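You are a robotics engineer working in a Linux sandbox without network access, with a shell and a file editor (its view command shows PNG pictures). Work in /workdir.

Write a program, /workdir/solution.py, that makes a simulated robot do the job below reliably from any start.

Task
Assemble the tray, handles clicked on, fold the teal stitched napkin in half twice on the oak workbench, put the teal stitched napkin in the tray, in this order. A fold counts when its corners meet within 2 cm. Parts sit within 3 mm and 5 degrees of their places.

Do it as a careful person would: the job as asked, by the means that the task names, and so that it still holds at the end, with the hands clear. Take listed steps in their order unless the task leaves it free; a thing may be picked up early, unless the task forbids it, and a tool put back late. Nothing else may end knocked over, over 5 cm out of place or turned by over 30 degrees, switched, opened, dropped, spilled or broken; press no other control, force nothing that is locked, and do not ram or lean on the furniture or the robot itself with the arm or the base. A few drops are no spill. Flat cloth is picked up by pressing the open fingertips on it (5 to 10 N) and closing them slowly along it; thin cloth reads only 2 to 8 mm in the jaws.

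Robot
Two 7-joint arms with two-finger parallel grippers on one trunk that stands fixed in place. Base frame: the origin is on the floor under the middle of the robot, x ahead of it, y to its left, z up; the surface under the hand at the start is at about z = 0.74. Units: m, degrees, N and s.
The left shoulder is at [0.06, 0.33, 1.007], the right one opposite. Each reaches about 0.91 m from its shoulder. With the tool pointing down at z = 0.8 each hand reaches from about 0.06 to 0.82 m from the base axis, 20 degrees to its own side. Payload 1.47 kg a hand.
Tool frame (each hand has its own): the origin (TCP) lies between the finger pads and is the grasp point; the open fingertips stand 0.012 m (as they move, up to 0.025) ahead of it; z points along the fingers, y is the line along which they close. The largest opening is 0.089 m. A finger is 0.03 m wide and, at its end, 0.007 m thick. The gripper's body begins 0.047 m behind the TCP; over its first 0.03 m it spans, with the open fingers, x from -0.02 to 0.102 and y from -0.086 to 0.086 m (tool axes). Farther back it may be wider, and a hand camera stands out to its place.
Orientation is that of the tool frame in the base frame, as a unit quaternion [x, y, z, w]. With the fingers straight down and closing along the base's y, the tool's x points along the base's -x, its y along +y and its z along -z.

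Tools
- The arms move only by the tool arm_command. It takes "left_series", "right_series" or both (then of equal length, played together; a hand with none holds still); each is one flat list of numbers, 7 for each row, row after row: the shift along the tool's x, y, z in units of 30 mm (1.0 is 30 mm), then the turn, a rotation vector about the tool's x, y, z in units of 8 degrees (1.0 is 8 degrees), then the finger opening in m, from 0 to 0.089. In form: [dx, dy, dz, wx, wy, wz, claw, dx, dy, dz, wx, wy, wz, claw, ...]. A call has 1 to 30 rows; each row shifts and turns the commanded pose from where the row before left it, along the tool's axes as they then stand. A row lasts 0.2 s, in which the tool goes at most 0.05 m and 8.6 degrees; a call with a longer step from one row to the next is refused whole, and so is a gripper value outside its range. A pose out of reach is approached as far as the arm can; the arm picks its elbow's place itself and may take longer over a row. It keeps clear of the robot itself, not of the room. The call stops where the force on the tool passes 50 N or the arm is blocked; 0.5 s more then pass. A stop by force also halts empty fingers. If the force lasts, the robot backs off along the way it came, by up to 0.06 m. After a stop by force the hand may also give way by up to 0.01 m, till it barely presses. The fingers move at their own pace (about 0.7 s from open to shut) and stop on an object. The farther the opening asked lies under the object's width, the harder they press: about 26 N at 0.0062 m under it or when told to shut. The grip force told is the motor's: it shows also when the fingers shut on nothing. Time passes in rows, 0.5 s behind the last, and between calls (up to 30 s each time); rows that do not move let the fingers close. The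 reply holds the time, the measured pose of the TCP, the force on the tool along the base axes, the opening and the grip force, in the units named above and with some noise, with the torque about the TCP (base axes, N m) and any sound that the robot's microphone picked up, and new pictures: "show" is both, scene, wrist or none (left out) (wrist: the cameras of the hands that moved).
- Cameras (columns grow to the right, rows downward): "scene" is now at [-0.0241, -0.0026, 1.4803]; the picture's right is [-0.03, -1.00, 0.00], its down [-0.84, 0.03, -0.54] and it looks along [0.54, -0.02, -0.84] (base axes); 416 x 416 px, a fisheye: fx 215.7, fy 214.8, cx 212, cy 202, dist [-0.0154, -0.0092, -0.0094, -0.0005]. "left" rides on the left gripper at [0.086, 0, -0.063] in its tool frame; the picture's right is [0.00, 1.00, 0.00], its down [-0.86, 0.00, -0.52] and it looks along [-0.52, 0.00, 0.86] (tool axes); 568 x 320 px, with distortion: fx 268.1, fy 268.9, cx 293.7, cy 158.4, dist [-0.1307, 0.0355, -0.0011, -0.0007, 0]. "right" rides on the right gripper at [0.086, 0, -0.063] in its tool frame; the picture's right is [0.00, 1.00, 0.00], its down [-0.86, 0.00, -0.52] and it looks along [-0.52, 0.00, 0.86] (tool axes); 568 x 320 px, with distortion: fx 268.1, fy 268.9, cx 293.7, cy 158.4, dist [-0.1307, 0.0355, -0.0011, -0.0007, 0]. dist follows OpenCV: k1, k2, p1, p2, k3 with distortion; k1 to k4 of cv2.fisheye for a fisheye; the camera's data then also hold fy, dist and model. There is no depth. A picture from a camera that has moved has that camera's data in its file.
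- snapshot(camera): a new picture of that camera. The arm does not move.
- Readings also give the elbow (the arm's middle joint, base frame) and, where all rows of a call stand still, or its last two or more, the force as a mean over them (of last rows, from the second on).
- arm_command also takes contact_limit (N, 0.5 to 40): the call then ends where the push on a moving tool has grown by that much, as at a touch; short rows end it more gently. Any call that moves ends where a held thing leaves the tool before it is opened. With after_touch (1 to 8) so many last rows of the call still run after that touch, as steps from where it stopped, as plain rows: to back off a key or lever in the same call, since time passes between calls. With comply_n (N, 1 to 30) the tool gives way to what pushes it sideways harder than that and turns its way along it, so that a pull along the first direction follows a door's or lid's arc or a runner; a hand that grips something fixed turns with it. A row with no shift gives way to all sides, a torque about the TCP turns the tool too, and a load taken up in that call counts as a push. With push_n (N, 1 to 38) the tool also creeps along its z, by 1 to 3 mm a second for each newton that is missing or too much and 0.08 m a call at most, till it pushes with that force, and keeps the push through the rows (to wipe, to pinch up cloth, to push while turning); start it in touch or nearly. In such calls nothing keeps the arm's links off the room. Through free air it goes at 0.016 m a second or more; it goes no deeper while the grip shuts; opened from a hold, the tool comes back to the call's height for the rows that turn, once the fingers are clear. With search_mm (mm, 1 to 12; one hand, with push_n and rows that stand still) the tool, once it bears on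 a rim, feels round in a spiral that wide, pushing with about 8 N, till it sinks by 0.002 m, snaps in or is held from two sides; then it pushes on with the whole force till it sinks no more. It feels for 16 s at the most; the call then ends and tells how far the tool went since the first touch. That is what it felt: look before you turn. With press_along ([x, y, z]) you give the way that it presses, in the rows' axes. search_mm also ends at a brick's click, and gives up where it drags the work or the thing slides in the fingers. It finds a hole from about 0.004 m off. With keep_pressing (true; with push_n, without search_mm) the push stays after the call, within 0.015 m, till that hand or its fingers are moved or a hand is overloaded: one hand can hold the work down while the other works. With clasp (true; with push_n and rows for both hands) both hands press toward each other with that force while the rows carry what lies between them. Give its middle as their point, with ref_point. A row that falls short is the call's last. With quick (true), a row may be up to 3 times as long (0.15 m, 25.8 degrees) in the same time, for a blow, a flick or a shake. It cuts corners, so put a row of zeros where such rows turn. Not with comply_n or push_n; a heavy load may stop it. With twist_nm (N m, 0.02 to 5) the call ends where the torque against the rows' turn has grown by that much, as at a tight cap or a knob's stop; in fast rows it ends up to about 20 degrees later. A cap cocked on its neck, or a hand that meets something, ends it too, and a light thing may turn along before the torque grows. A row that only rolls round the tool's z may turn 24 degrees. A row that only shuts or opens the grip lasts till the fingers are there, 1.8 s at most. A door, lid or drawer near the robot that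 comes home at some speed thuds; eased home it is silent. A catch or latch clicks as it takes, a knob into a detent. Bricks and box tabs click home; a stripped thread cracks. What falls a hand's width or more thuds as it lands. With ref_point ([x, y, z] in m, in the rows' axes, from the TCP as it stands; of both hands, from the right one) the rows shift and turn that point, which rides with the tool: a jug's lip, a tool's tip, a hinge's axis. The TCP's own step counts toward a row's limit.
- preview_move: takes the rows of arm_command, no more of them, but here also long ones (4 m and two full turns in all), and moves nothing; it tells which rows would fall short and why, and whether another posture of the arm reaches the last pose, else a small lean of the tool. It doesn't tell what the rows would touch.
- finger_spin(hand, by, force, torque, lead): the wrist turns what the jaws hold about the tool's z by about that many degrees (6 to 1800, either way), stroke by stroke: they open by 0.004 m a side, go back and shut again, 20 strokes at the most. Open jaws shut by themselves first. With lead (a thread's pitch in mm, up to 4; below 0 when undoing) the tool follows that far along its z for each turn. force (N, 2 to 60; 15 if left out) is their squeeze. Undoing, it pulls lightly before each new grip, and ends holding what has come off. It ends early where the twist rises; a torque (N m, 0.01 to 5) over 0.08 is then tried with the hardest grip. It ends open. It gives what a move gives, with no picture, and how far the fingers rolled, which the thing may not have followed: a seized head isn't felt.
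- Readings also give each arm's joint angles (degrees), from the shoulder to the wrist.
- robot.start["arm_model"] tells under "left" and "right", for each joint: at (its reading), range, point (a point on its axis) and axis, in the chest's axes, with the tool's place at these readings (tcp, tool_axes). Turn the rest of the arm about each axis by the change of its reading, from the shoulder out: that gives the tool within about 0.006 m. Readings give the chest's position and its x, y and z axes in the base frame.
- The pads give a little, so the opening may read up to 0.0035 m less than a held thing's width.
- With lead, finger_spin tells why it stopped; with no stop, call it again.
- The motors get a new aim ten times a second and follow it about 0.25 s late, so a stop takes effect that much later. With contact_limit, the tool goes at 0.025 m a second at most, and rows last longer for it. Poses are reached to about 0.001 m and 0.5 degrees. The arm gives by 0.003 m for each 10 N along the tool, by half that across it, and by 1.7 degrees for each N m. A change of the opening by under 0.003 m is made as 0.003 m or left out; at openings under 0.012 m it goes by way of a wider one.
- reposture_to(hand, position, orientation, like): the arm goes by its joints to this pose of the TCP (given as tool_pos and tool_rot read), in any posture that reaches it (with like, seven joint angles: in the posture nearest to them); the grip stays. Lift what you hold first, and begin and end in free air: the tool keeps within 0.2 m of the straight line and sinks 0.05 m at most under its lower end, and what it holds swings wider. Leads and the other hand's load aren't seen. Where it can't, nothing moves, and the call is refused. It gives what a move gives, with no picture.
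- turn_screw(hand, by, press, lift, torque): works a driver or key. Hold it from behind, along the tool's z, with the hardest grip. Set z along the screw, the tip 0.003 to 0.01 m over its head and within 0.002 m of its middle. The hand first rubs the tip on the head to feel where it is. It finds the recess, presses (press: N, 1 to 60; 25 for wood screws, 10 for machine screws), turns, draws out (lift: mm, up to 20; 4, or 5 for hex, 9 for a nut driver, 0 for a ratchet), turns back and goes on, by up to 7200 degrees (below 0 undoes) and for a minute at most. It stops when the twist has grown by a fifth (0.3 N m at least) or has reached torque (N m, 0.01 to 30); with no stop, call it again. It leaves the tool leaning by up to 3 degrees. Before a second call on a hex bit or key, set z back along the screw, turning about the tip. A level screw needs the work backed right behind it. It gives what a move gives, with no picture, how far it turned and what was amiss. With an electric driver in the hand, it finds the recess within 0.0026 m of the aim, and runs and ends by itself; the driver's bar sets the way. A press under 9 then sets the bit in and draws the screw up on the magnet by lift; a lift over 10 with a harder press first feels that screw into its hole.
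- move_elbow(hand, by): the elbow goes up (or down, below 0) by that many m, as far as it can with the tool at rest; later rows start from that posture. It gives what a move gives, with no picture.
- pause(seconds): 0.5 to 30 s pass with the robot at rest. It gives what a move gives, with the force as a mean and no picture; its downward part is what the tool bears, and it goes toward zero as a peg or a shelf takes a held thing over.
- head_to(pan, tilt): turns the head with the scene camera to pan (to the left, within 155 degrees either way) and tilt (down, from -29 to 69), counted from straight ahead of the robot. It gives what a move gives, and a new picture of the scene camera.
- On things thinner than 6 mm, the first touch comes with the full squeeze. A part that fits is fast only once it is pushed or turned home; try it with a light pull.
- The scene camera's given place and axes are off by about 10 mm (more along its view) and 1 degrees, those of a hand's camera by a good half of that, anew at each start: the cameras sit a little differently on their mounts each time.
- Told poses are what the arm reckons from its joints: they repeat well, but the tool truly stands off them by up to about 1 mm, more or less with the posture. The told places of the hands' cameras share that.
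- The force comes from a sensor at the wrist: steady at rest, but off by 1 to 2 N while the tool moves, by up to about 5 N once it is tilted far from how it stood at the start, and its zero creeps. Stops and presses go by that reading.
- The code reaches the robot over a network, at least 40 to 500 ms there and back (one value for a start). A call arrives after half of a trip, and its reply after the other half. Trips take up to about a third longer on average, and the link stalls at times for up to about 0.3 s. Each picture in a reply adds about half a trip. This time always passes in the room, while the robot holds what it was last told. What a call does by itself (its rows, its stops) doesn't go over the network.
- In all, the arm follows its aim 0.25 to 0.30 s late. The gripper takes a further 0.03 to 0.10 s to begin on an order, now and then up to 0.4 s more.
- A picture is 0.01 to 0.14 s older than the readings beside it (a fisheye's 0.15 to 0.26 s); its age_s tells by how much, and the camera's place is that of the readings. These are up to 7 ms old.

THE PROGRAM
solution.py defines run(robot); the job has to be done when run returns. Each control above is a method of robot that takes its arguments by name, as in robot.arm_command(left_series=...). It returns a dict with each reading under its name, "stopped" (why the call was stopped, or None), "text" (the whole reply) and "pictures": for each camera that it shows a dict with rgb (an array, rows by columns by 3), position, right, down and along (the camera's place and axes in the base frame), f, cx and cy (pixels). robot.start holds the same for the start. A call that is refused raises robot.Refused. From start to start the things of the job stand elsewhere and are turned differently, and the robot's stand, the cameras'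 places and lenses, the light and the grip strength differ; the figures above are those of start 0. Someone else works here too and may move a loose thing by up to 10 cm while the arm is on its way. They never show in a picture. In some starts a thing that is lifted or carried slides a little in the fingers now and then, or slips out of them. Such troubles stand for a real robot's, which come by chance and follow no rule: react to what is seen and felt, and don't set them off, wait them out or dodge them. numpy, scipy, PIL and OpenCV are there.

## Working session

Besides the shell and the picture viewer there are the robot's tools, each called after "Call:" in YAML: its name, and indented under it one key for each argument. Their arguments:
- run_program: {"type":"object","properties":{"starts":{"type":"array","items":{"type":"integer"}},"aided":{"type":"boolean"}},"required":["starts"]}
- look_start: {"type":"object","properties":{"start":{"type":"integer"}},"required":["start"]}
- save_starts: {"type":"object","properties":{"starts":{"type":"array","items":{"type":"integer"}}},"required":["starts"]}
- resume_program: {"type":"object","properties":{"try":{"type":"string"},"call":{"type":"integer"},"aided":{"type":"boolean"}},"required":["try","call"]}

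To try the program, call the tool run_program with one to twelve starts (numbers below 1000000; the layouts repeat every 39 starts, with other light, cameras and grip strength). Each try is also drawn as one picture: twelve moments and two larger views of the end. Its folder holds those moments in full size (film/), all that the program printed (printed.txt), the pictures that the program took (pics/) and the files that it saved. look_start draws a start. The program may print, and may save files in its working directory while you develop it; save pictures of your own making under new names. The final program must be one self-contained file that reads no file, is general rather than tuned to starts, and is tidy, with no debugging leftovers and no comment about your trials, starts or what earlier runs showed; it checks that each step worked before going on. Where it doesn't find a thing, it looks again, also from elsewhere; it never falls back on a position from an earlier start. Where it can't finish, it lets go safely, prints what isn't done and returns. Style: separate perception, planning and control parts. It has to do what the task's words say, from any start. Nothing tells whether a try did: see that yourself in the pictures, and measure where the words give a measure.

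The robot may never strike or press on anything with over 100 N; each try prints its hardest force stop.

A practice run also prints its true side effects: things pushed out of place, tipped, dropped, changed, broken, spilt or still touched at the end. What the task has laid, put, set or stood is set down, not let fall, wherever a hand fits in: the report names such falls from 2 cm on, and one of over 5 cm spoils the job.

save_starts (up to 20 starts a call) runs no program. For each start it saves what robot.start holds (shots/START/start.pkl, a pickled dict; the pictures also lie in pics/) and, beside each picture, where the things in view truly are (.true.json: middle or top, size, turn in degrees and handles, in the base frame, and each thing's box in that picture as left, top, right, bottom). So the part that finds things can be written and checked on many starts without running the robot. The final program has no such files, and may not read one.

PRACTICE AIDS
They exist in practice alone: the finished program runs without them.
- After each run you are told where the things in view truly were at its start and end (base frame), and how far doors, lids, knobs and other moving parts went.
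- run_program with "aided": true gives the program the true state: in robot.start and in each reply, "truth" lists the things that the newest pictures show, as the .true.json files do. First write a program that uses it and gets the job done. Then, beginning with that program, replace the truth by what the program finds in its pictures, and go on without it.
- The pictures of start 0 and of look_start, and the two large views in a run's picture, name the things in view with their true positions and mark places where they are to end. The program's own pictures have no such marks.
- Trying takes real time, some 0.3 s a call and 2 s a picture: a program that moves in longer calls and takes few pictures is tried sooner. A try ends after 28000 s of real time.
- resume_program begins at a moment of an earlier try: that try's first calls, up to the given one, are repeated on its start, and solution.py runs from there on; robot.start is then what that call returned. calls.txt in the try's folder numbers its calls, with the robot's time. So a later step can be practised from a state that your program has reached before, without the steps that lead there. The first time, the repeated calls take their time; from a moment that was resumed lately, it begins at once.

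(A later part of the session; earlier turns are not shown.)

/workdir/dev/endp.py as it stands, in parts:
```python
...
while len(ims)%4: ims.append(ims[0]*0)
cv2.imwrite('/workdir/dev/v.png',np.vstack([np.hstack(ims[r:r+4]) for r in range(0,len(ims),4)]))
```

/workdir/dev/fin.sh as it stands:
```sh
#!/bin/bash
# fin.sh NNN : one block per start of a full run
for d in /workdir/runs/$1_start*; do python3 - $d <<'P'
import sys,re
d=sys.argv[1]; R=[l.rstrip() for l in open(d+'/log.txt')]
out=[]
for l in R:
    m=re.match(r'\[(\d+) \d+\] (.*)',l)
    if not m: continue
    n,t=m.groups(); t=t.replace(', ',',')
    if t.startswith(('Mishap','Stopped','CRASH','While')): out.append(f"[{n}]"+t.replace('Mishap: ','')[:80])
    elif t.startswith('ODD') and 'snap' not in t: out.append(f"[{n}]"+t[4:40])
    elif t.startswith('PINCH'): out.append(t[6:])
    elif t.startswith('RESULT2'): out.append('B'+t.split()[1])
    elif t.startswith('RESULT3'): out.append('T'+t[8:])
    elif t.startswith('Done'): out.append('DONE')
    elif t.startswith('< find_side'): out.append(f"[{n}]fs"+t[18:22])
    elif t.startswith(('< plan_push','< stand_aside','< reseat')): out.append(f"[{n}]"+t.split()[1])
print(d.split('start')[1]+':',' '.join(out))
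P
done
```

Call:
run_program:
  starts: [2023,1033,1009,1013,2022,2005,1020,1021,1027,1003]
  aided: true

```text
start 2023: the program ran to its end; ended at 409 s after 192 calls; force stops 0; side effects: none; picture: runs/080_start2023/film.png
truly, at the start (base frame, m): notched tray side middle [0.588, -0.17, 0.767], turned 0.0 degrees; plain tray side middle [0.588, -0.216, 0.763], turned 0.0 degrees; notched tray side middle [0.588, -0.262, 0.767], turned 0.0 degrees; plain tray side middle [0.588, -0.308, 0.763], turned 0.0 degrees; brass handle middle [0.648, -0.483, 0.744], turned 136.0 degrees; brass handle middle [0.53, -0.418, 0.748], turned 174.0 degrees; teal stitched napkin middle [0.615, 0.316, 0.741], its own corners [[0.74, 0.188, 0.741], [0.745, 0.432, 0.742], [0.498, 0.439, 0.741], [0.493, 0.195, 0.743]], 100% lying open; oak workbench top [0.598, -0.34, 0.74], turned -90.0 degrees; tray top [0.588, -0.025, 0.754], turned -90.0 degrees; tray parts board middle [0.588, -0.16, 0.751], turned -90.0 degrees; napkin tray middle [0.588, -0.025, 0.75], turned -90.0 degrees
truly, at the end (base frame, m): notched tray side middle [0.588, -0.17, 0.767], turned 0.0 degrees; plain tray side middle [0.588, -0.216, 0.763], turned 0.0 degrees; notched tray side middle [0.588, -0.262, 0.767], turned 0.0 degrees; plain tray side middle [0.588, -0.308, 0.763], turned 0.0 degrees; brass handle middle [0.53, -0.418, 0.748], turned 174.0 degrees; teal stitched napkin middle [0.59, -0.02, 0.76], its own corners [[0.537, -0.075, 0.756], [0.527, -0.061, 0.762], [0.525, -0.073, 0.757], [0.527, -0.067, 0.756]], 26% lying open; oak workbench top [0.598, -0.34, 0.74], turned -90.0 degrees; tray top [0.588, -0.025, 0.754], turned -90.0 degrees; napkin tray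 middle [0.588, -0.025, 0.75], turned -90.0 degrees; tray parts board middle [0.588, -0.16, 0.751], turned -90.0 degrees

start 1033: the program ran to its end; ended at 447 s after 204 calls; force stops 0; side effects: none; picture: runs/080_start1033/film.png
truly, at the start (base frame, m): notched tray side middle [0.588, -0.17, 0.767], turned 0.0 degrees; plain tray side middle [0.588, -0.216, 0.763], turned 0.0 degrees; notched tray side middle [0.588, -0.262, 0.767], turned 0.0 degrees; plain tray side middle [0.588, -0.308, 0.763], turned 0.0 degrees; brass handle middle [0.742, -0.368, 0.744], turned -120.0 degrees; brass handle middle [0.47, -0.368, 0.749], turned -149.0 degrees; teal stitched napkin middle [0.633, 0.275, 0.741], its own corners [[0.797, 0.204, 0.741], [0.709, 0.431, 0.742], [0.478, 0.345, 0.741], [0.566, 0.117, 0.743]], 100% lying open; oak workbench top [0.598, -0.34, 0.74], turned -90.0 degrees; tray top [0.588, -0.025, 0.754], turned -90.0 degrees; napkin tray middle [0.588, -0.025, 0.75], turned -90.0 degrees; tray parts board middle [0.588, -0.16, 0.751], turned -90.0 degrees
truly, at the end (base frame, m): notched tray side middle [0.588, -0.17, 0.767], turned 0.0 degrees; plain tray side middle [0.588, -0.216, 0.763], turned 0.0 degrees; notched tray side middle [0.588, -0.262, 0.767], turned 0.0 degrees; plain tray side middle [0.588, -0.308, 0.763], turned 0.0 degrees; brass handle middle [0.47, -0.368, 0.749], turned -149.0 degrees; teal stitched napkin middle [0.589, -0.027, 0.758], its own corners [[0.539, -0.086, 0.757], [0.526, -0.081, 0.759], [0.527, -0.088, 0.757], [0.533, -0.08, 0.755]], 28% lying open; oak workbench top [0.598, -0.34, 0.74], turned -90.0 degrees; tray top [0.588, -0.025, 0.754], turned -90.0 degrees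; napkin tray middle [0.588, -0.025, 0.75], turned -90.0 degrees; tray parts board middle [0.588, -0.16, 0.751], turned -90.0 degrees

start 1009: the program ran to its end; ended at 358 s after 201 calls; force stops 0; side effects: none; picture: runs/080_start1009/film.png
truly, at the start (base frame, m): notched tray side middle [0.588, -0.17, 0.767], turned 0.0 degrees; plain tray side middle [0.588, -0.216, 0.763], turned 0.0 degrees; notched tray side middle [0.588, -0.262, 0.767], turned 0.0 degrees; plain tray side middle [0.588, -0.308, 0.763], turned 0.0 degrees; brass handle middle [0.648, -0.483, 0.744], turned 136.0 degrees; brass handle middle [0.53, -0.418, 0.748], turned 174.0 degrees; teal stitched napkin middle [0.615, 0.316, 0.741], its own corners [[0.74, 0.188, 0.741], [0.745, 0.432, 0.742], [0.498, 0.439, 0.741], [0.493, 0.195, 0.743]], 100% lying open; oak workbench top [0.598, -0.34, 0.74], turned -90.0 degrees; tray top [0.588, -0.025, 0.754], turned -90.0 degrees; tray parts board middle [0.588, -0.16, 0.751], turned -90.0 degrees; napkin tray middle [0.588, -0.025, 0.75], turned -90.0 degrees
truly, at the end (base frame, m): notched tray side middle [0.588, -0.17, 0.767], turned 0.0 degrees; plain tray side middle [0.588, -0.216, 0.763], turned 0.0 degrees; notched tray side middle [0.588, -0.262, 0.767], turned 0.0 degrees; plain tray side middle [0.588, -0.308, 0.763], turned 0.0 degrees; brass handle middle [0.53, -0.418, 0.748], turned 174.0 degrees; teal stitched napkin middle [0.586, -0.028, 0.758], its own corners [[0.523, -0.084, 0.755], [0.526, -0.077, 0.76], [0.522, -0.077, 0.758], [0.519, -0.082, 0.757]], 26% lying open; oak workbench top [0.598, -0.34, 0.74], turned -90.0 degrees; tray top [0.588, -0.025, 0.754], turned -90.0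 degrees; napkin tray middle [0.588, -0.025, 0.75], turned -90.0 degrees; tray parts board middle [0.588, -0.16, 0.751], turned -90.0 degrees

start 1013: the program ran to its end; ended at 421 s after 200 calls; force stops 0; side effects: none; picture: runs/080_start1013/film.png
truly, at the start (base frame, m): notched tray side middle [0.588, -0.22, 0.767], turned 0.0 degrees; plain tray side middle [0.588, -0.266, 0.763], turned 0.0 degrees; notched tray side middle [0.588, -0.312, 0.767], turned 0.0 degrees; plain tray side middle [0.588, -0.358, 0.763], turned 0.0 degrees; brass handle middle [0.684, -0.529, 0.744], turned 111.0 degrees; brass handle middle [0.485, -0.404, 0.75], turned 67.0 degrees; teal stitched napkin middle [0.637, 0.259, 0.741], its own corners [[0.779, 0.15, 0.741], [0.749, 0.393, 0.742], [0.503, 0.364, 0.741], [0.534, 0.122, 0.743]], 100% lying open; oak workbench top [0.598, -0.39, 0.74], turned -90.0 degrees; tray top [0.588, -0.075, 0.754], turned -90.0 degrees; napkin tray middle [0.588, -0.075, 0.75], turned -90.0 degrees
truly, at the end (base frame, m): notched tray side middle [0.588, -0.22, 0.767], turned 0.0 degrees; plain tray side middle [0.588, -0.266, 0.763], turned 0.0 degrees; notched tray side middle [0.588, -0.312, 0.767], turned 0.0 degrees; plain tray side middle [0.588, -0.358, 0.763], turned 0.0 degrees; brass handle middle [0.485, -0.404, 0.75], turned 67.0 degrees; teal stitched napkin middle [0.587, -0.083, 0.758], its own corners [[0.535, -0.14, 0.756], [0.524, -0.135, 0.76], [0.525, -0.144, 0.759], [0.524, -0.133, 0.756]], 28% lying open; oak workbench top [0.598, -0.39, 0.74], turned -90.0 degrees; tray top [0.588, -0.075, 0.754], turned -90.0 degrees; napkin tray middle [0.588, -0.075, 0.75], turned -90.0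 degrees; tray parts board middle [0.588, -0.21, 0.751], turned -90.0 degrees; reel stand leaflet middle [0.857, 0.73, 1.133], turned -90.0 degrees

start 2022: the program ran to its end; ended at 387 s after 194 calls; force stops 0; side effects: none; picture: runs/080_start2022/film.png
truly, at the start (base frame, m): notched tray side middle [0.638, -0.17, 0.767], turned 0.0 degrees; plain tray side middle [0.638, -0.216, 0.763], turned 0.0 degrees; notched tray side middle [0.638, -0.262, 0.767], turned 0.0 degrees; plain tray side middle [0.638, -0.308, 0.763], turned 0.0 degrees; brass handle middle [0.688, -0.238, 0.764], turned -4.0 degrees; brass handle middle [0.568, -0.393, 0.75], turned -41.0 degrees; teal stitched napkin middle [0.648, 0.294, 0.741], its own corners [[0.814, 0.229, 0.741], [0.718, 0.453, 0.742], [0.49, 0.358, 0.741], [0.586, 0.134, 0.743]], 100% lying open; oak workbench top [0.648, -0.34, 0.74], turned -90.0 degrees; tray top [0.638, -0.025, 0.754], turned -90.0 degrees; tray parts board middle [0.638, -0.16, 0.751], turned -90.0 degrees; napkin tray middle [0.638, -0.025, 0.75], turned -90.0 degrees
truly, at the end (base frame, m): notched tray side middle [0.638, -0.17, 0.767], turned 0.0 degrees; plain tray side middle [0.638, -0.216, 0.763], turned 0.0 degrees; notched tray side middle [0.638, -0.262, 0.767], turned 0.0 degrees; plain tray side middle [0.638, -0.308, 0.763], turned 0.0 degrees; brass handle middle [0.688, -0.238, 0.764], turned -4.0 degrees; brass handle middle [0.568, -0.393, 0.75], turned -41.0 degrees; teal stitched napkin middle [0.631, -0.031, 0.759], its own corners [[0.578, -0.079, 0.755], [0.561, -0.075, 0.758], [0.558, -0.076, 0.755], [0.571, -0.073, 0.755]], 27% lying open; oak workbench top [0.648,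 -0.34, 0.74], turned -90.0 degrees; tray top [0.638, -0.025, 0.754], turned -90.0 degrees; napkin tray middle [0.638, -0.025, 0.75], turned -90.0 degrees; tray parts board middle [0.638, -0.16, 0.751], turned -90.0 degrees

start 2005: the program ran to its end; ended at 356 s after 190 calls; force stops 0; side effects: none; picture: runs/080_start2005/film.png
truly, at the start (base frame, m): notched tray side middle [0.688, -0.27, 0.767], turned 0.0 degrees; plain tray side middle [0.688, -0.316, 0.763], turned 0.0 degrees; notched tray side middle [0.688, -0.362, 0.767], turned 0.0 degrees; plain tray side middle [0.688, -0.408, 0.763], turned 0.0 degrees; brass handle middle [0.762, -0.495, 0.75], turned -5.0 degrees; brass handle middle [0.583, -0.503, 0.75], turned -127.0 degrees; teal stitched napkin middle [0.745, 0.173, 0.741], its own corners [[0.827, 0.014, 0.741], [0.903, 0.246, 0.742], [0.669, 0.325, 0.741], [0.593, 0.093, 0.743]], 100% lying open; oak workbench top [0.698, -0.44, 0.74], turned -90.0 degrees; tray top [0.688, -0.125, 0.754], turned -90.0 degrees; tray parts board middle [0.688, -0.26, 0.751], turned -90.0 degrees; napkin tray middle [0.688, -0.125, 0.75], turned -90.0 degrees
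truly, at the end (base frame, m): notched tray side middle [0.688, -0.27, 0.767], turned 0.0 degrees; plain tray side middle [0.688, -0.316, 0.763], turned 0.0 degrees; notched tray side middle [0.688, -0.362, 0.767], turned 0.0 degrees; plain tray side middle [0.688, -0.408, 0.763], turned 0.0 degrees; brass handle middle [0.583, -0.503, 0.75], turned -127.0 degrees; teal stitched napkin middle [0.686, -0.115, 0.76], its own corners [[0.631, -0.167, 0.757], [0.625, -0.16, 0.76], [0.621, -0.16, 0.756], [0.626, -0.16, 0.756]], 25% lying open; oak workbench top [0.698, -0.44, 0.74], turned -90.0 degrees; tray top [0.688, -0.125, 0.754], turned -90.0 degrees; napkin tray middle [0.688, -0.125, 0.75], turned -90.0 degrees; tray parts board middle [0.688, -0.26, 0.751], turned -90.0 degrees

start 1020: the program ran to its end; ended at 420 s after 193 calls; force stops 0; side effects: none; picture: runs/080_start1020/film.png
truly, at the start (base frame, m): notched tray side middle [0.588, -0.17, 0.767], turned 0.0 degrees; plain tray side middle [0.588, -0.216, 0.763], turned 0.0 degrees; notched tray side middle [0.588, -0.262, 0.767], turned 0.0 degrees; plain tray side middle [0.588, -0.308, 0.763], turned 0.0 degrees; brass handle middle [0.668, -0.368, 0.75], turned -106.0 degrees; brass handle middle [0.539, -0.411, 0.749], turned -173.0 degrees; teal stitched napkin middle [0.559, 0.245, 0.741], its own corners [[0.686, 0.118, 0.741], [0.688, 0.362, 0.742], [0.441, 0.367, 0.741], [0.439, 0.123, 0.743]], 100% lying open; oak workbench top [0.598, -0.34, 0.74], turned -90.0 degrees; tray top [0.588, -0.025, 0.754], turned -90.0 degrees; napkin tray middle [0.588, -0.025, 0.75], turned -90.0 degrees
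truly, at the end (base frame, m): notched tray side middle [0.588, -0.17, 0.767], turned 0.0 degrees; plain tray side middle [0.588, -0.216, 0.763], turned 0.0 degrees; notched tray side middle [0.588, -0.262, 0.767], turned 0.0 degrees; plain tray side middle [0.588, -0.308, 0.763], turned 0.0 degrees; brass handle middle [0.668, -0.368, 0.75], turned -106.0 degrees; brass handle middle [0.539, -0.411, 0.749], turned -173.0 degrees; teal stitched napkin middle [0.583, -0.022, 0.761], its own corners [[0.531, -0.08, 0.757], [0.519, -0.058, 0.757], [0.522, -0.064, 0.756], [0.524, -0.071, 0.758]], 25% lying open; oak workbench top [0.598, -0.34, 0.74], turned -90.0 degrees; tray top [0.588, -0.025, 0.754], turned -90.0 degrees; napkin tray middle [0.588, -0.025, 0.75], turned -90.0 degrees; tray parts board middle [0.588, -0.16, 0.751], turned -90.0 degrees

start 1021: the program ran to its end; ended at 362 s after 175 calls; force stops 0; side effects: none; picture: runs/080_start1021/film.png
truly, at the start (base frame, m): notched tray side middle [0.588, -0.22, 0.767], turned 0.0 degrees; plain tray side middle [0.588, -0.266, 0.763], turned 0.0 degrees; notched tray side middle [0.588, -0.312, 0.767], turned 0.0 degrees; plain tray side middle [0.588, -0.358, 0.763], turned 0.0 degrees; brass handle middle [0.609, -0.177, 0.757], turned -108.0 degrees; brass handle middle [0.479, -0.405, 0.75], turned -11.0 degrees; teal stitched napkin middle [0.559, 0.209, 0.741], its own corners [[0.667, 0.066, 0.741], [0.703, 0.308, 0.742], [0.459, 0.346, 0.741], [0.424, 0.104, 0.743]], 100% lying open; oak workbench top [0.598, -0.39, 0.74], turned -90.0 degrees; tray top [0.588, -0.075, 0.754], turned -90.0 degrees; napkin tray middle [0.588, -0.075, 0.75], turned -90.0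 degrees
truly, at the end (base frame, m): notched tray side middle [0.588, -0.22, 0.767], turned 0.0 degrees; plain tray side middle [0.588, -0.266, 0.763], turned 0.0 degrees; notched tray side middle [0.588, -0.312, 0.767], turned 0.0 degrees; plain tray side middle [0.588, -0.358, 0.763], turned 0.0 degrees; brass handle middle [0.479, -0.405, 0.75], turned -11.0 degrees; teal stitched napkin middle [0.375, 0.395, 0.735], its own corners [[0.317, 0.273, 0.741], [0.326, 0.462, 0.688], [0.322, 0.466, 0.682], [0.31, 0.281, 0.744]], 44% lying open; oak workbench top [0.598, -0.39, 0.74], turned -90.0 degrees; tray top [0.588, -0.075, 0.754], turned -90.0 degrees; tray parts board middle [0.588, -0.21, 0.751], turned -90.0 degrees

start 1027: the program ran to its end; ended at 373 s after 189 calls; force stops 0; side effects: none; picture: runs/080_start1027/film.png
truly, at the start (base frame, m): notched tray side middle [0.588, -0.22, 0.767], turned 0.0 degrees; plain tray side middle [0.588, -0.266, 0.763], turned 0.0 degrees; notched tray side middle [0.588, -0.312, 0.767], turned 0.0 degrees; plain tray side middle [0.588, -0.358, 0.763], turned 0.0 degrees; brass handle middle [0.758, -0.283, 0.744], turned -58.0 degrees; brass handle middle [0.502, -0.395, 0.75], turned -167.0 degrees; teal stitched napkin middle [0.577, 0.235, 0.741], its own corners [[0.739, 0.159, 0.741], [0.658, 0.389, 0.742], [0.424, 0.31, 0.741], [0.505, 0.079, 0.743]], 100% lying open; oak workbench top [0.598, -0.39, 0.74], turned -90.0 degrees; tray top [0.588, -0.075, 0.754], turned -90.0 degrees; tray parts board middle [0.588, -0.21, 0.751], turned -90.0 degrees; napkin tray middle [0.588, -0.075, 0.75], turned -90.0 degrees
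truly, at the end (base frame, m): notched tray side middle [0.588, -0.22, 0.767], turned 0.0 degrees; plain tray side middle [0.588, -0.266, 0.763], turned 0.0 degrees; notched tray side middle [0.588, -0.312, 0.767], turned 0.0 degrees; plain tray side middle [0.588, -0.358, 0.763], turned 0.0 degrees; brass handle middle [0.502, -0.395, 0.75], turned -167.0 degrees; teal stitched napkin middle [0.352, 0.401, 0.732], its own corners [[0.303, 0.283, 0.741], [0.291, 0.458, 0.687], [0.28, 0.469, 0.682], [0.304, 0.282, 0.744]], 40% lying open; oak workbench top [0.598, -0.39, 0.74], turned -90.0 degrees; tray top [0.588, -0.075, 0.754], turned -90.0 degrees; tray parts board middle [0.588, -0.21, 0.751], turned -90.0 degrees

start 1003: the program ran to its end; ended at 264 s after 99 calls; force stops 0; side effects: none; picture: runs/080_start1003/film.png
truly, at the start (base frame, m): notched tray side middle [0.688, -0.22, 0.767], turned 0.0 degrees; plain tray side middle [0.688, -0.266, 0.763], turned 0.0 degrees; notched tray side middle [0.688, -0.312, 0.767], turned 0.0 degrees; plain tray side middle [0.688, -0.358, 0.763], turned 0.0 degrees; brass handle middle [0.774, -0.397, 0.75], turned 38.0 degrees; brass handle middle [0.612, -0.443, 0.75], turned -71.0 degrees; teal stitched napkin middle [0.705, 0.242, 0.741], its own corners [[0.85, 0.137, 0.741], [0.813, 0.378, 0.742], [0.568, 0.343, 0.741], [0.606, 0.101, 0.743]], 100% lying open; oak workbench top [0.698, -0.39, 0.74], turned -90.0 degrees; tray top [0.688, -0.075, 0.754], turned -90.0 degrees; tray parts board middle [0.688, -0.21, 0.751], turned -90.0 degrees; napkin tray middle [0.688, -0.075, 0.75], turned -90.0 degrees
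truly, at the end (base frame, m): notched tray side middle [0.688, -0.22, 0.767], turned 0.0 degrees; plain tray side middle [0.688, -0.266, 0.763], turned 0.0 degrees; notched tray side middle [0.688, -0.312, 0.767], turned 0.0 degrees; plain tray side middle [0.688, -0.358, 0.763], turned 0.0 degrees; teal stitched napkin middle [0.705, 0.242, 0.741], its own corners [[0.85, 0.137, 0.741], [0.813, 0.378, 0.742], [0.568, 0.343, 0.741], [0.606, 0.101, 0.743]], 100% lying open; tray top [0.688, -0.075, 0.754], turned -90.0 degrees; tray parts board middle [0.688, -0.21, 0.751], turned -90.0 degrees; napkin tray middle [0.688, -0.075, 0.75], turned -90.0 degrees
```

```bash
cd /workdir; dev/fin.sh 080; grep -aH VARIANT runs/080_*/log.txt | cut -d/ -f2,3 | awk '{printf "%s %s; ",$1,$4}'; grep -ah "HAND" runs/080_*/log.txt
```

```text
1003: 
1009: w6.5 w2.9 [66]the fingers got no hold of the napkin's lower layer. w4.8 2.9/0.00 B20 a0.85 tray 13[[3,6,4],[0,9,3],[2,-3,-1],[-3,3,1]]z42 T9 [[5,6,4],[1,6,2],[2,-1,-1],[-2,1,1]] z30 at [-2,-2] w [4.8] m [-10,-5,9,2] a0.94 DONE
1013: w4.8 [63]the fingers got no hold of the napkin's lower layer. w2.4 2.4/0.00 B14 a0.86 tray 12[[-4,3,2],[-4,-6,3],[5,-4,0],[-5,4,-1]]z35 T13 [[-6,2,4],[-5,-7,3],[5,-4,0],[-6,4,0]] z29 at [0,-8] w [7.2] m [-5,9,6,-3] a0.94 DONE
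1020: w6.5 w2.7 [65]the fingers got no hold of the napkin's lower layer. w7.6 7.2/0.00 B20 a0.00 a0.91 T25 [[-9,17,-1],[-6,11,-2],[3,-5,-1],[-4,5,0]] z37 at [-5,4] w [4.6] m [-8,0,12,7] a0.91 DONE
1021: w4.3 [59]the fingers got no hold of the napkin's lower layer. w6.7 w6.0 w5.6 w5.6 [124]the fingers got no hold of the napkin's lower layer. [175]Stopped the napkin lies crumpled
1027: w6.5 w2.9 [60]the fingers got no hold of the napkin's lower layer. w7.2 w6.8 w6.8 w6.8 [123]the fingers got no hold of the napkin's lower layer. w4.0 3.6/0.59 [185]a layer of the napkin stayed behind. [189]Stopped the napkin lies crumpled
1033: w4.4 2.3/0.00 [69]a layer of the napkin stayed behind. w6.9 w6.0 w5.5 w2.8 2.8/0.00 B17 a0.00 a0.88 tray 15[[-12,-4,2],[-10,-8,0],[2,-3,0],[-1,4,0]]z39 T14 [[-10,2,3],[-9,-5,1],[3,-3,1],[-3,3,-1]] z29 at [1,-2] w [6.4] m [-6,2,4,-2] a0.97 DONE
2005: w6.8 w6.4 w6.8 w6.8 [64]the fingers got no hold of the napkin's lower layer. w7.6 7.6/0.00 B12 a0.01 a0.91 T12 [[-4,4,4],[-8,4,0],[2,-4,1],[-3,4,0]] z33 at [-1,9] w [5.2] m [1,3,6,3] a0.90 DONE
2022: w4.8 2.2/0.00 [60]a layer of the napkin stayed behind. w5.9 w4.4 3.7/0.00 B15 a0.84 tray 26[[-21,-3,2],[-23,-3,1],[3,-2,0],[-3,2,1]]z43 T20 [[-13,1,3],[-16,0,0],[3,-3,0],[-4,3,0]] z29 at [-6,-7] w [6.7] m [0,2,4,-2] a0.95 DONE
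2023: w4.7 [65]the fingers got no hold of the napkin's lower layer. w6.5 w3.9 2.9/0.00 B24 a0.00 a0.93 T18 [[-5,10,6],[-7,-2,1],[5,-4,0],[-5,4,0]] z32 at [2,7] w [7.3] m [-12,5,8,-1] a0.92 DONE
080_start1003/log.txt:[0 hand=1; 080_start1009/log.txt:[0 prop=1; 080_start1013/log.txt:[0 prop=1; 080_start1020/log.txt:[0 prop=1; 080_start1021/log.txt:[0 prop=1; 080_start1027/log.txt:[0 prop=1; 080_start1033/log.txt:[0 lift=1; 080_start2005/log.txt:[0 prop=1; 080_start2022/log.txt:[0 lift=1; 080_start2023/log.txt:[0 prop=1; [22 56] HAND 0 90 [490.0, -30.6, 825.0] roll 22 J [-16.0, 32.0, 50.0, 124.0, 62.0, 22.0, -32.0] nom [29.0, 23.0, 0.0, 121.0, 83.0, 42.0, -41.0]
[25 70] HAND up [38.0, 31.0, 5.0, 101.0, -4.0, 48.0, 44.0]
[27 74] HAND parked [1.0, -2.0, -25.0, 117.0, -1.0, 66.0, -23.0]
[31 89] HAND 0 -90 [350.0, -30.6, 825.0] roll -149 J [138.0, -49.0, -103.0, 154.0, 6.0, -10.0, -167.0] nom [41.0, 7.0, 0.0, 144.0, 102.0, 36.0, 129.0]
[33 94] HAND up [175.0, -32.0, -119.0, 122.0, -38.0, 48.0, -100.0]
[37 102] HAND parked [16.0, -2.0, -40.0, 116.0, -1.0, 65.0, -24.0]
[41 113] HAND 180 90 [350.0, -30.6, 825.0] roll -149 J [139.0, -48.0, -104.0, 154.0, 5.0, -11.0, -165.0] nom [41.0, 7.0, 0.0, 144.0, 102.0, 36.0, 129.0]
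[43 118] HAND up [175.0, -32.0, -119.0, 122.0, -38.0, 48.0, -101.0]
[47 126] HAND parked [19.0, -3.0, -43.0, 117.0, -2.0, 65.0, -23.0]
[51 138] HAND 30 90 [490.0, -30.6, 825.0] roll 22 J [44.0, 24.0, -17.0, 121.0, 87.0, 48.0, -41.0] nom [29.0, 23.0, 0.0, 121.0, 83.0, 42.0, -41.0]
[54 151] HAND up [72.0, 37.0, -35.0, 99.0, 26.0, 52.0, 26.0]
[56 156] HAND parked [62.0, -16.0, -80.0, 116.0, -17.0, 68.0, -12.0]
[63 175] HAND -30 -90 [350.0, -30.6, 825.0] roll -149 J [139.0, -49.0, -103.0, 154.0, 7.0, -10.0, -168.0] nom [41.0, 7.0, 0.0, 144.0, 102.0, 36.0, 129.0]
[65 180] HAND up [175.0, -31.0, -119.0, 122.0, -38.0, 48.0, -100.0]
[69 189] HAND parked [18.0, -3.0, -41.0, 117.0, -2.0, 65.0, -23.0]
[73 202] HAND 70 90 [350.0, -30.6, 825.0] roll -149 J [139.0, -49.0, -106.0, 154.0, -5.0, -10.0, -158.0] nom [41.0, 7.0, 0.0, 144.0, 102.0, 36.0, 129.0]
[75 206] HAND up [175.0, -32.0, -118.0, 122.0, -38.0, 48.0, -100.0]
[79 215] HAND parked [19.0, -3.0, -43.0, 117.0, -2.0, 65.0, -23.0]
[83 226] HAND -70 90 [350.0, -30.6, 825.0] roll -149 J [139.0, -48.0, -106.0, 154.0, -6.0, -10.0, -157.0] nom [41.0, 7.0, 0.0, 144.0, 102.0, 36.0, 129.0]
[85 230] HAND up [175.0, -32.0, -119.0, 122.0, -38.0, 48.0, -100.0]
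[89 239] HAND parked [19.0, -3.0, -43.0, 118.0, -2.0, 65.0, -23.0]
[93 251] HAND 110 -90 [350.0, -30.6, 825.0] roll -149 J [139.0, -48.0, -106.0, 154.0, -5.0, -10.0, -158.0] nom [41.0, 7.0, 0.0, 144.0, 102.0, 36.0, 129.0]
[95 255] HAND up [176.0, -32.0, -119.0, 122.0, -38.0, 48.0, -100.0]
[99 264] HAND parked [18.0, -2.0, -41.0, 117.0, -2.0, 65.0, -23.0]
```

```bash
cd /workdir && for f in runs/080_start*/log.txt runs/06[4-9]_start*/log.txt runs/07*_start*/log.txt; do if grep -aq "Mishap.*layer" $f; then echo "$(echo $f | cut -d/ -f2) $(grep -a PINCH $f | sed 's/.*PINCH //' | grep -v '^a\|tray' | tr '\n' ' ')| $(grep -a RESULT1 $f | sed 's/.*RESULT1//; s/ //g; s/w.*//') $(grep -a RESULT2 $f | tail -1 | sed 's/.*RESULT2//; s/, /,/g') | $(grep -a '] O ' $f | sed 's/.* O //; s/, /,/g' | awk '{split($3,a,/[][,]/); split($1,b,/[][,]/); if (a[2]<200 && a[3]>200) printf "%s@%s ",a[3],b[3]}')"; fi; done; python3 - <<'EOF'
import cv2,numpy as np,glob
rows=[]
for s in (1009,1020,2023,2005,2022):
    im=cv2.imread(f'/workdir/runs/080_start{s}/seq1.png'); r=np.zeros((120,1200,3),np.uint8); r[:,:im.shape[1]]=im; cv2.putText(r,str(s),(2,14),0,0.5,(0,255,0),1); rows.append(r)
cv2.imwrite('/workdir/dev/v.png',np.vstack(rows))
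EOF
```

```text
080_start1009 w6.5 w2.9 w4.8 2.9/0.00 | [[4,1],[-1,0]]  20 [[2,16,3],[-3,10,1],[4,-3,-1],[-4,3,2]] z14 | 255@231 251@244 251@269 251@285 254@291 256@325 259@376 258@375 256@394 
080_start1013 w4.8 w2.4 2.4/0.00 | [[3,0],[-1,0]]  14 [[-5,5,3],[-1,-8,-1],[6,-3,-1],[-6,3,0]] z13 | 255@177 254@193 256@207 254@235 254@245 256@282 261@330 260@330 253@354 
080_start1020 w6.5 w2.7 w7.6 7.2/0.00 | [[5,1],[-2,0]]  20 [[-5,17,3],[-5,9,2],[2,-3,-1],[-2,3,2]] z13 | 257@231 252@247 252@257 252@265 250@278 253@309 256@353 255@353 255@375 
080_start1021 w4.3 w6.7 w6.0 w5.6 w5.6 | [[3,0],[0,-1]]  | 256@179 254@193 256@206 256@216 255@240 257@269 258@311 258@310 258@329 253@339 249@346 242@353 240@362 218@365 211@370 
080_start1027 w6.5 w2.9 w7.2 w6.8 w6.8 w6.8 w4.0 3.6/0.59 | [[20,11],[-6,11]]  | 256@172 257@198 256@208 257@218 256@228 257@255 257@273 256@307 255@324 258@332 255@348 229@355 220@359 214@362 211@364 
080_start1033 w4.4 2.3/0.00 w6.9 w6.0 w5.5 w2.8 2.8/0.00 | [[4,1],[-1,0]]  17 [[-10,8,7],[-10,-1,1],[2,-3,0],[-2,3,0]] z13 | 256@231 250@262 250@274 251@289 252@296 254@310 255@326 256@338 
080_start2005 w6.8 w6.4 w6.8 w6.8 w7.6 7.6/0.00 | [[3,0],[0,-1]]  12 [[-4,4,4],[-8,2,2],[3,-2,-1],[-3,2,0]] z13 | 255@128 252@141 252@150 253@158 252@167 253@185 254@209 255@238 
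080_start2022 w4.8 2.2/0.00 w5.9 w4.4 3.7/0.00 | [[4,2],[-3,1]]  15 [[-10,2,3],[-14,1,0],[1,-3,-1],[-1,3,0]] z18 | 255@231 250@246 250@258 252@272 251@281 255@308 256@332 256@362 
080_start2023 w4.7 w6.5 w3.9 2.9/0.00 | [[5,3],[-3,1]]  24 [[-7,16,7],[-5,-2,2],[5,-4,-1],[-5,5,1]] z13 | 254@227 253@242 255@250 253@272 253@300 258@328 256@351 258@359 
064_start1003 w6.7 w6.5 w6.5 w5.9 5.7/0.50 w7.6 7.6/0.08 | [[5,1],[-2,1]]  11 [[5,9,2],[-4,10,1],[1,0,-1],[-1,0,2]] z14 | 256@180 249@219 
064_start1027 w6.5 w6.5 w5.8 w6.5 6.5/0.54 w4.7 2.5/0.08 | [[1,0],[-1,-1]]  7 [[-3,1,3],[-2,-6,1],[2,-2,-1],[-2,2,0]] z13 | 252@175 253@215 
065_start1010 w6.8 w5.6 w6.4 w6.4 6.0/0.70 w2.4 2.4/0.00 | [[3,1],[-2,0]]  8 [[-4,1,4],[-3,-5,1],[1,-3,-1],[-1,3,0]] z13 | 254@228 255@263 
065_start1030 w6.4 w3.2 2.6/0.20 w2.9 2.6/0.00 | [[4,2],[-2,1]]  13 [[-6,-3,3],[-7,-10,-1],[0,-1,-1],[0,1,0]] z15 | 254@130 246@149 
066_start1033 w6.4 w6.4 w6.4 w6.9 6.4/0.68 w3.2 2.8/0.00 | [[3,1],[-1,0]]  7 [[-5,1,3],[-6,-3,2],[0,-1,-1],[0,1,0]] z12 | 255@231 254@267 
068_start1009 w6.7 w6.0 w6.5 w6.7 6.7/0.19 w6.0 w2.4 2.4/0.00 | [[3,-1],[0,-1]]  13 [[-6,1,4],[2,-9,1],[2,-2,-1],[-2,2,1]] z15 | 253@230 254@254 
068_start1033 w6.9 w6.9 w6.4 w6.9 6.9/0.58 w6.4 w2.8 2.3/0.00 | [[2,0],[0,0]]  17 [[-7,-8,3],[-8,-14,0],[2,-2,0],[-2,2,0]] z13 | 253@230 251@254 
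070_start1027 w4.3 2.5/0.16 w4.3 2.9/0.00 | [[3,0],[-2,1]]  17 [[-3,8,4],[4,-7,0],[4,-4,-1],[-4,4,1]] z16 | 255@179 253@195 
070_start1033 w6.9 w6.4 w6.9 w6.9 6.9/0.57 w6.4 w6.0 w6.4 w6.4 3.9/0.00 | [[4,1],[-2,0]]  13 [[0,-2,3],[10,-5,0],[1,-2,-1],[-1,2,1]] z21 | 257@231 252@266 
071_start1013 w6.8 w6.0 w6.4 w6.8 6.8/0.27 w6.4 w6.0 w2.4 2.4/0.00 | [[3,0],[-1,0]]  14 [[-8,4,4],[1,-6,1],[0,-3,-1],[0,3,1]] z16 | 254@179 244@214 
071_start1027 w4.3 2.5/0.26 w5.8 w3.2 3.2/0.00 | [[4,0],[0,0]]  21 [[-4,10,4],[1,-8,-1],[7,-7,-1],[-7,6,1]] z14 | 254@178 253@193 
071_start1030 w3.8 3.2/0.25 w3.2 2.9/0.00 | [[7,3],[-3,4]]  13 [[2,-2,8],[1,-11,-1],[2,-2,-1],[-2,2,1]] z14 | 258@131 248@148 
076_start1033 w6.4 w6.0 w6.4 w6.4 6.4/0.60 w6.4 w2.8 2.3/0.00 | [[2,0],[-2,-1]]  10 [[-1,1,3],[4,-8,0],[0,-2,-1],[0,2,1]] z14 | 254@231 250@258 
077_start1013 w6.8 w6.4 w6.4 w6.4 6.0/0.54 w6.4 w2.4 2.4/0.00 | [[2,0],[-1,-1]]  15 [[-7,1,5],[-1,-11,3],[4,-4,-1],[-4,4,1]] z14 | 254@180 253@203 
```

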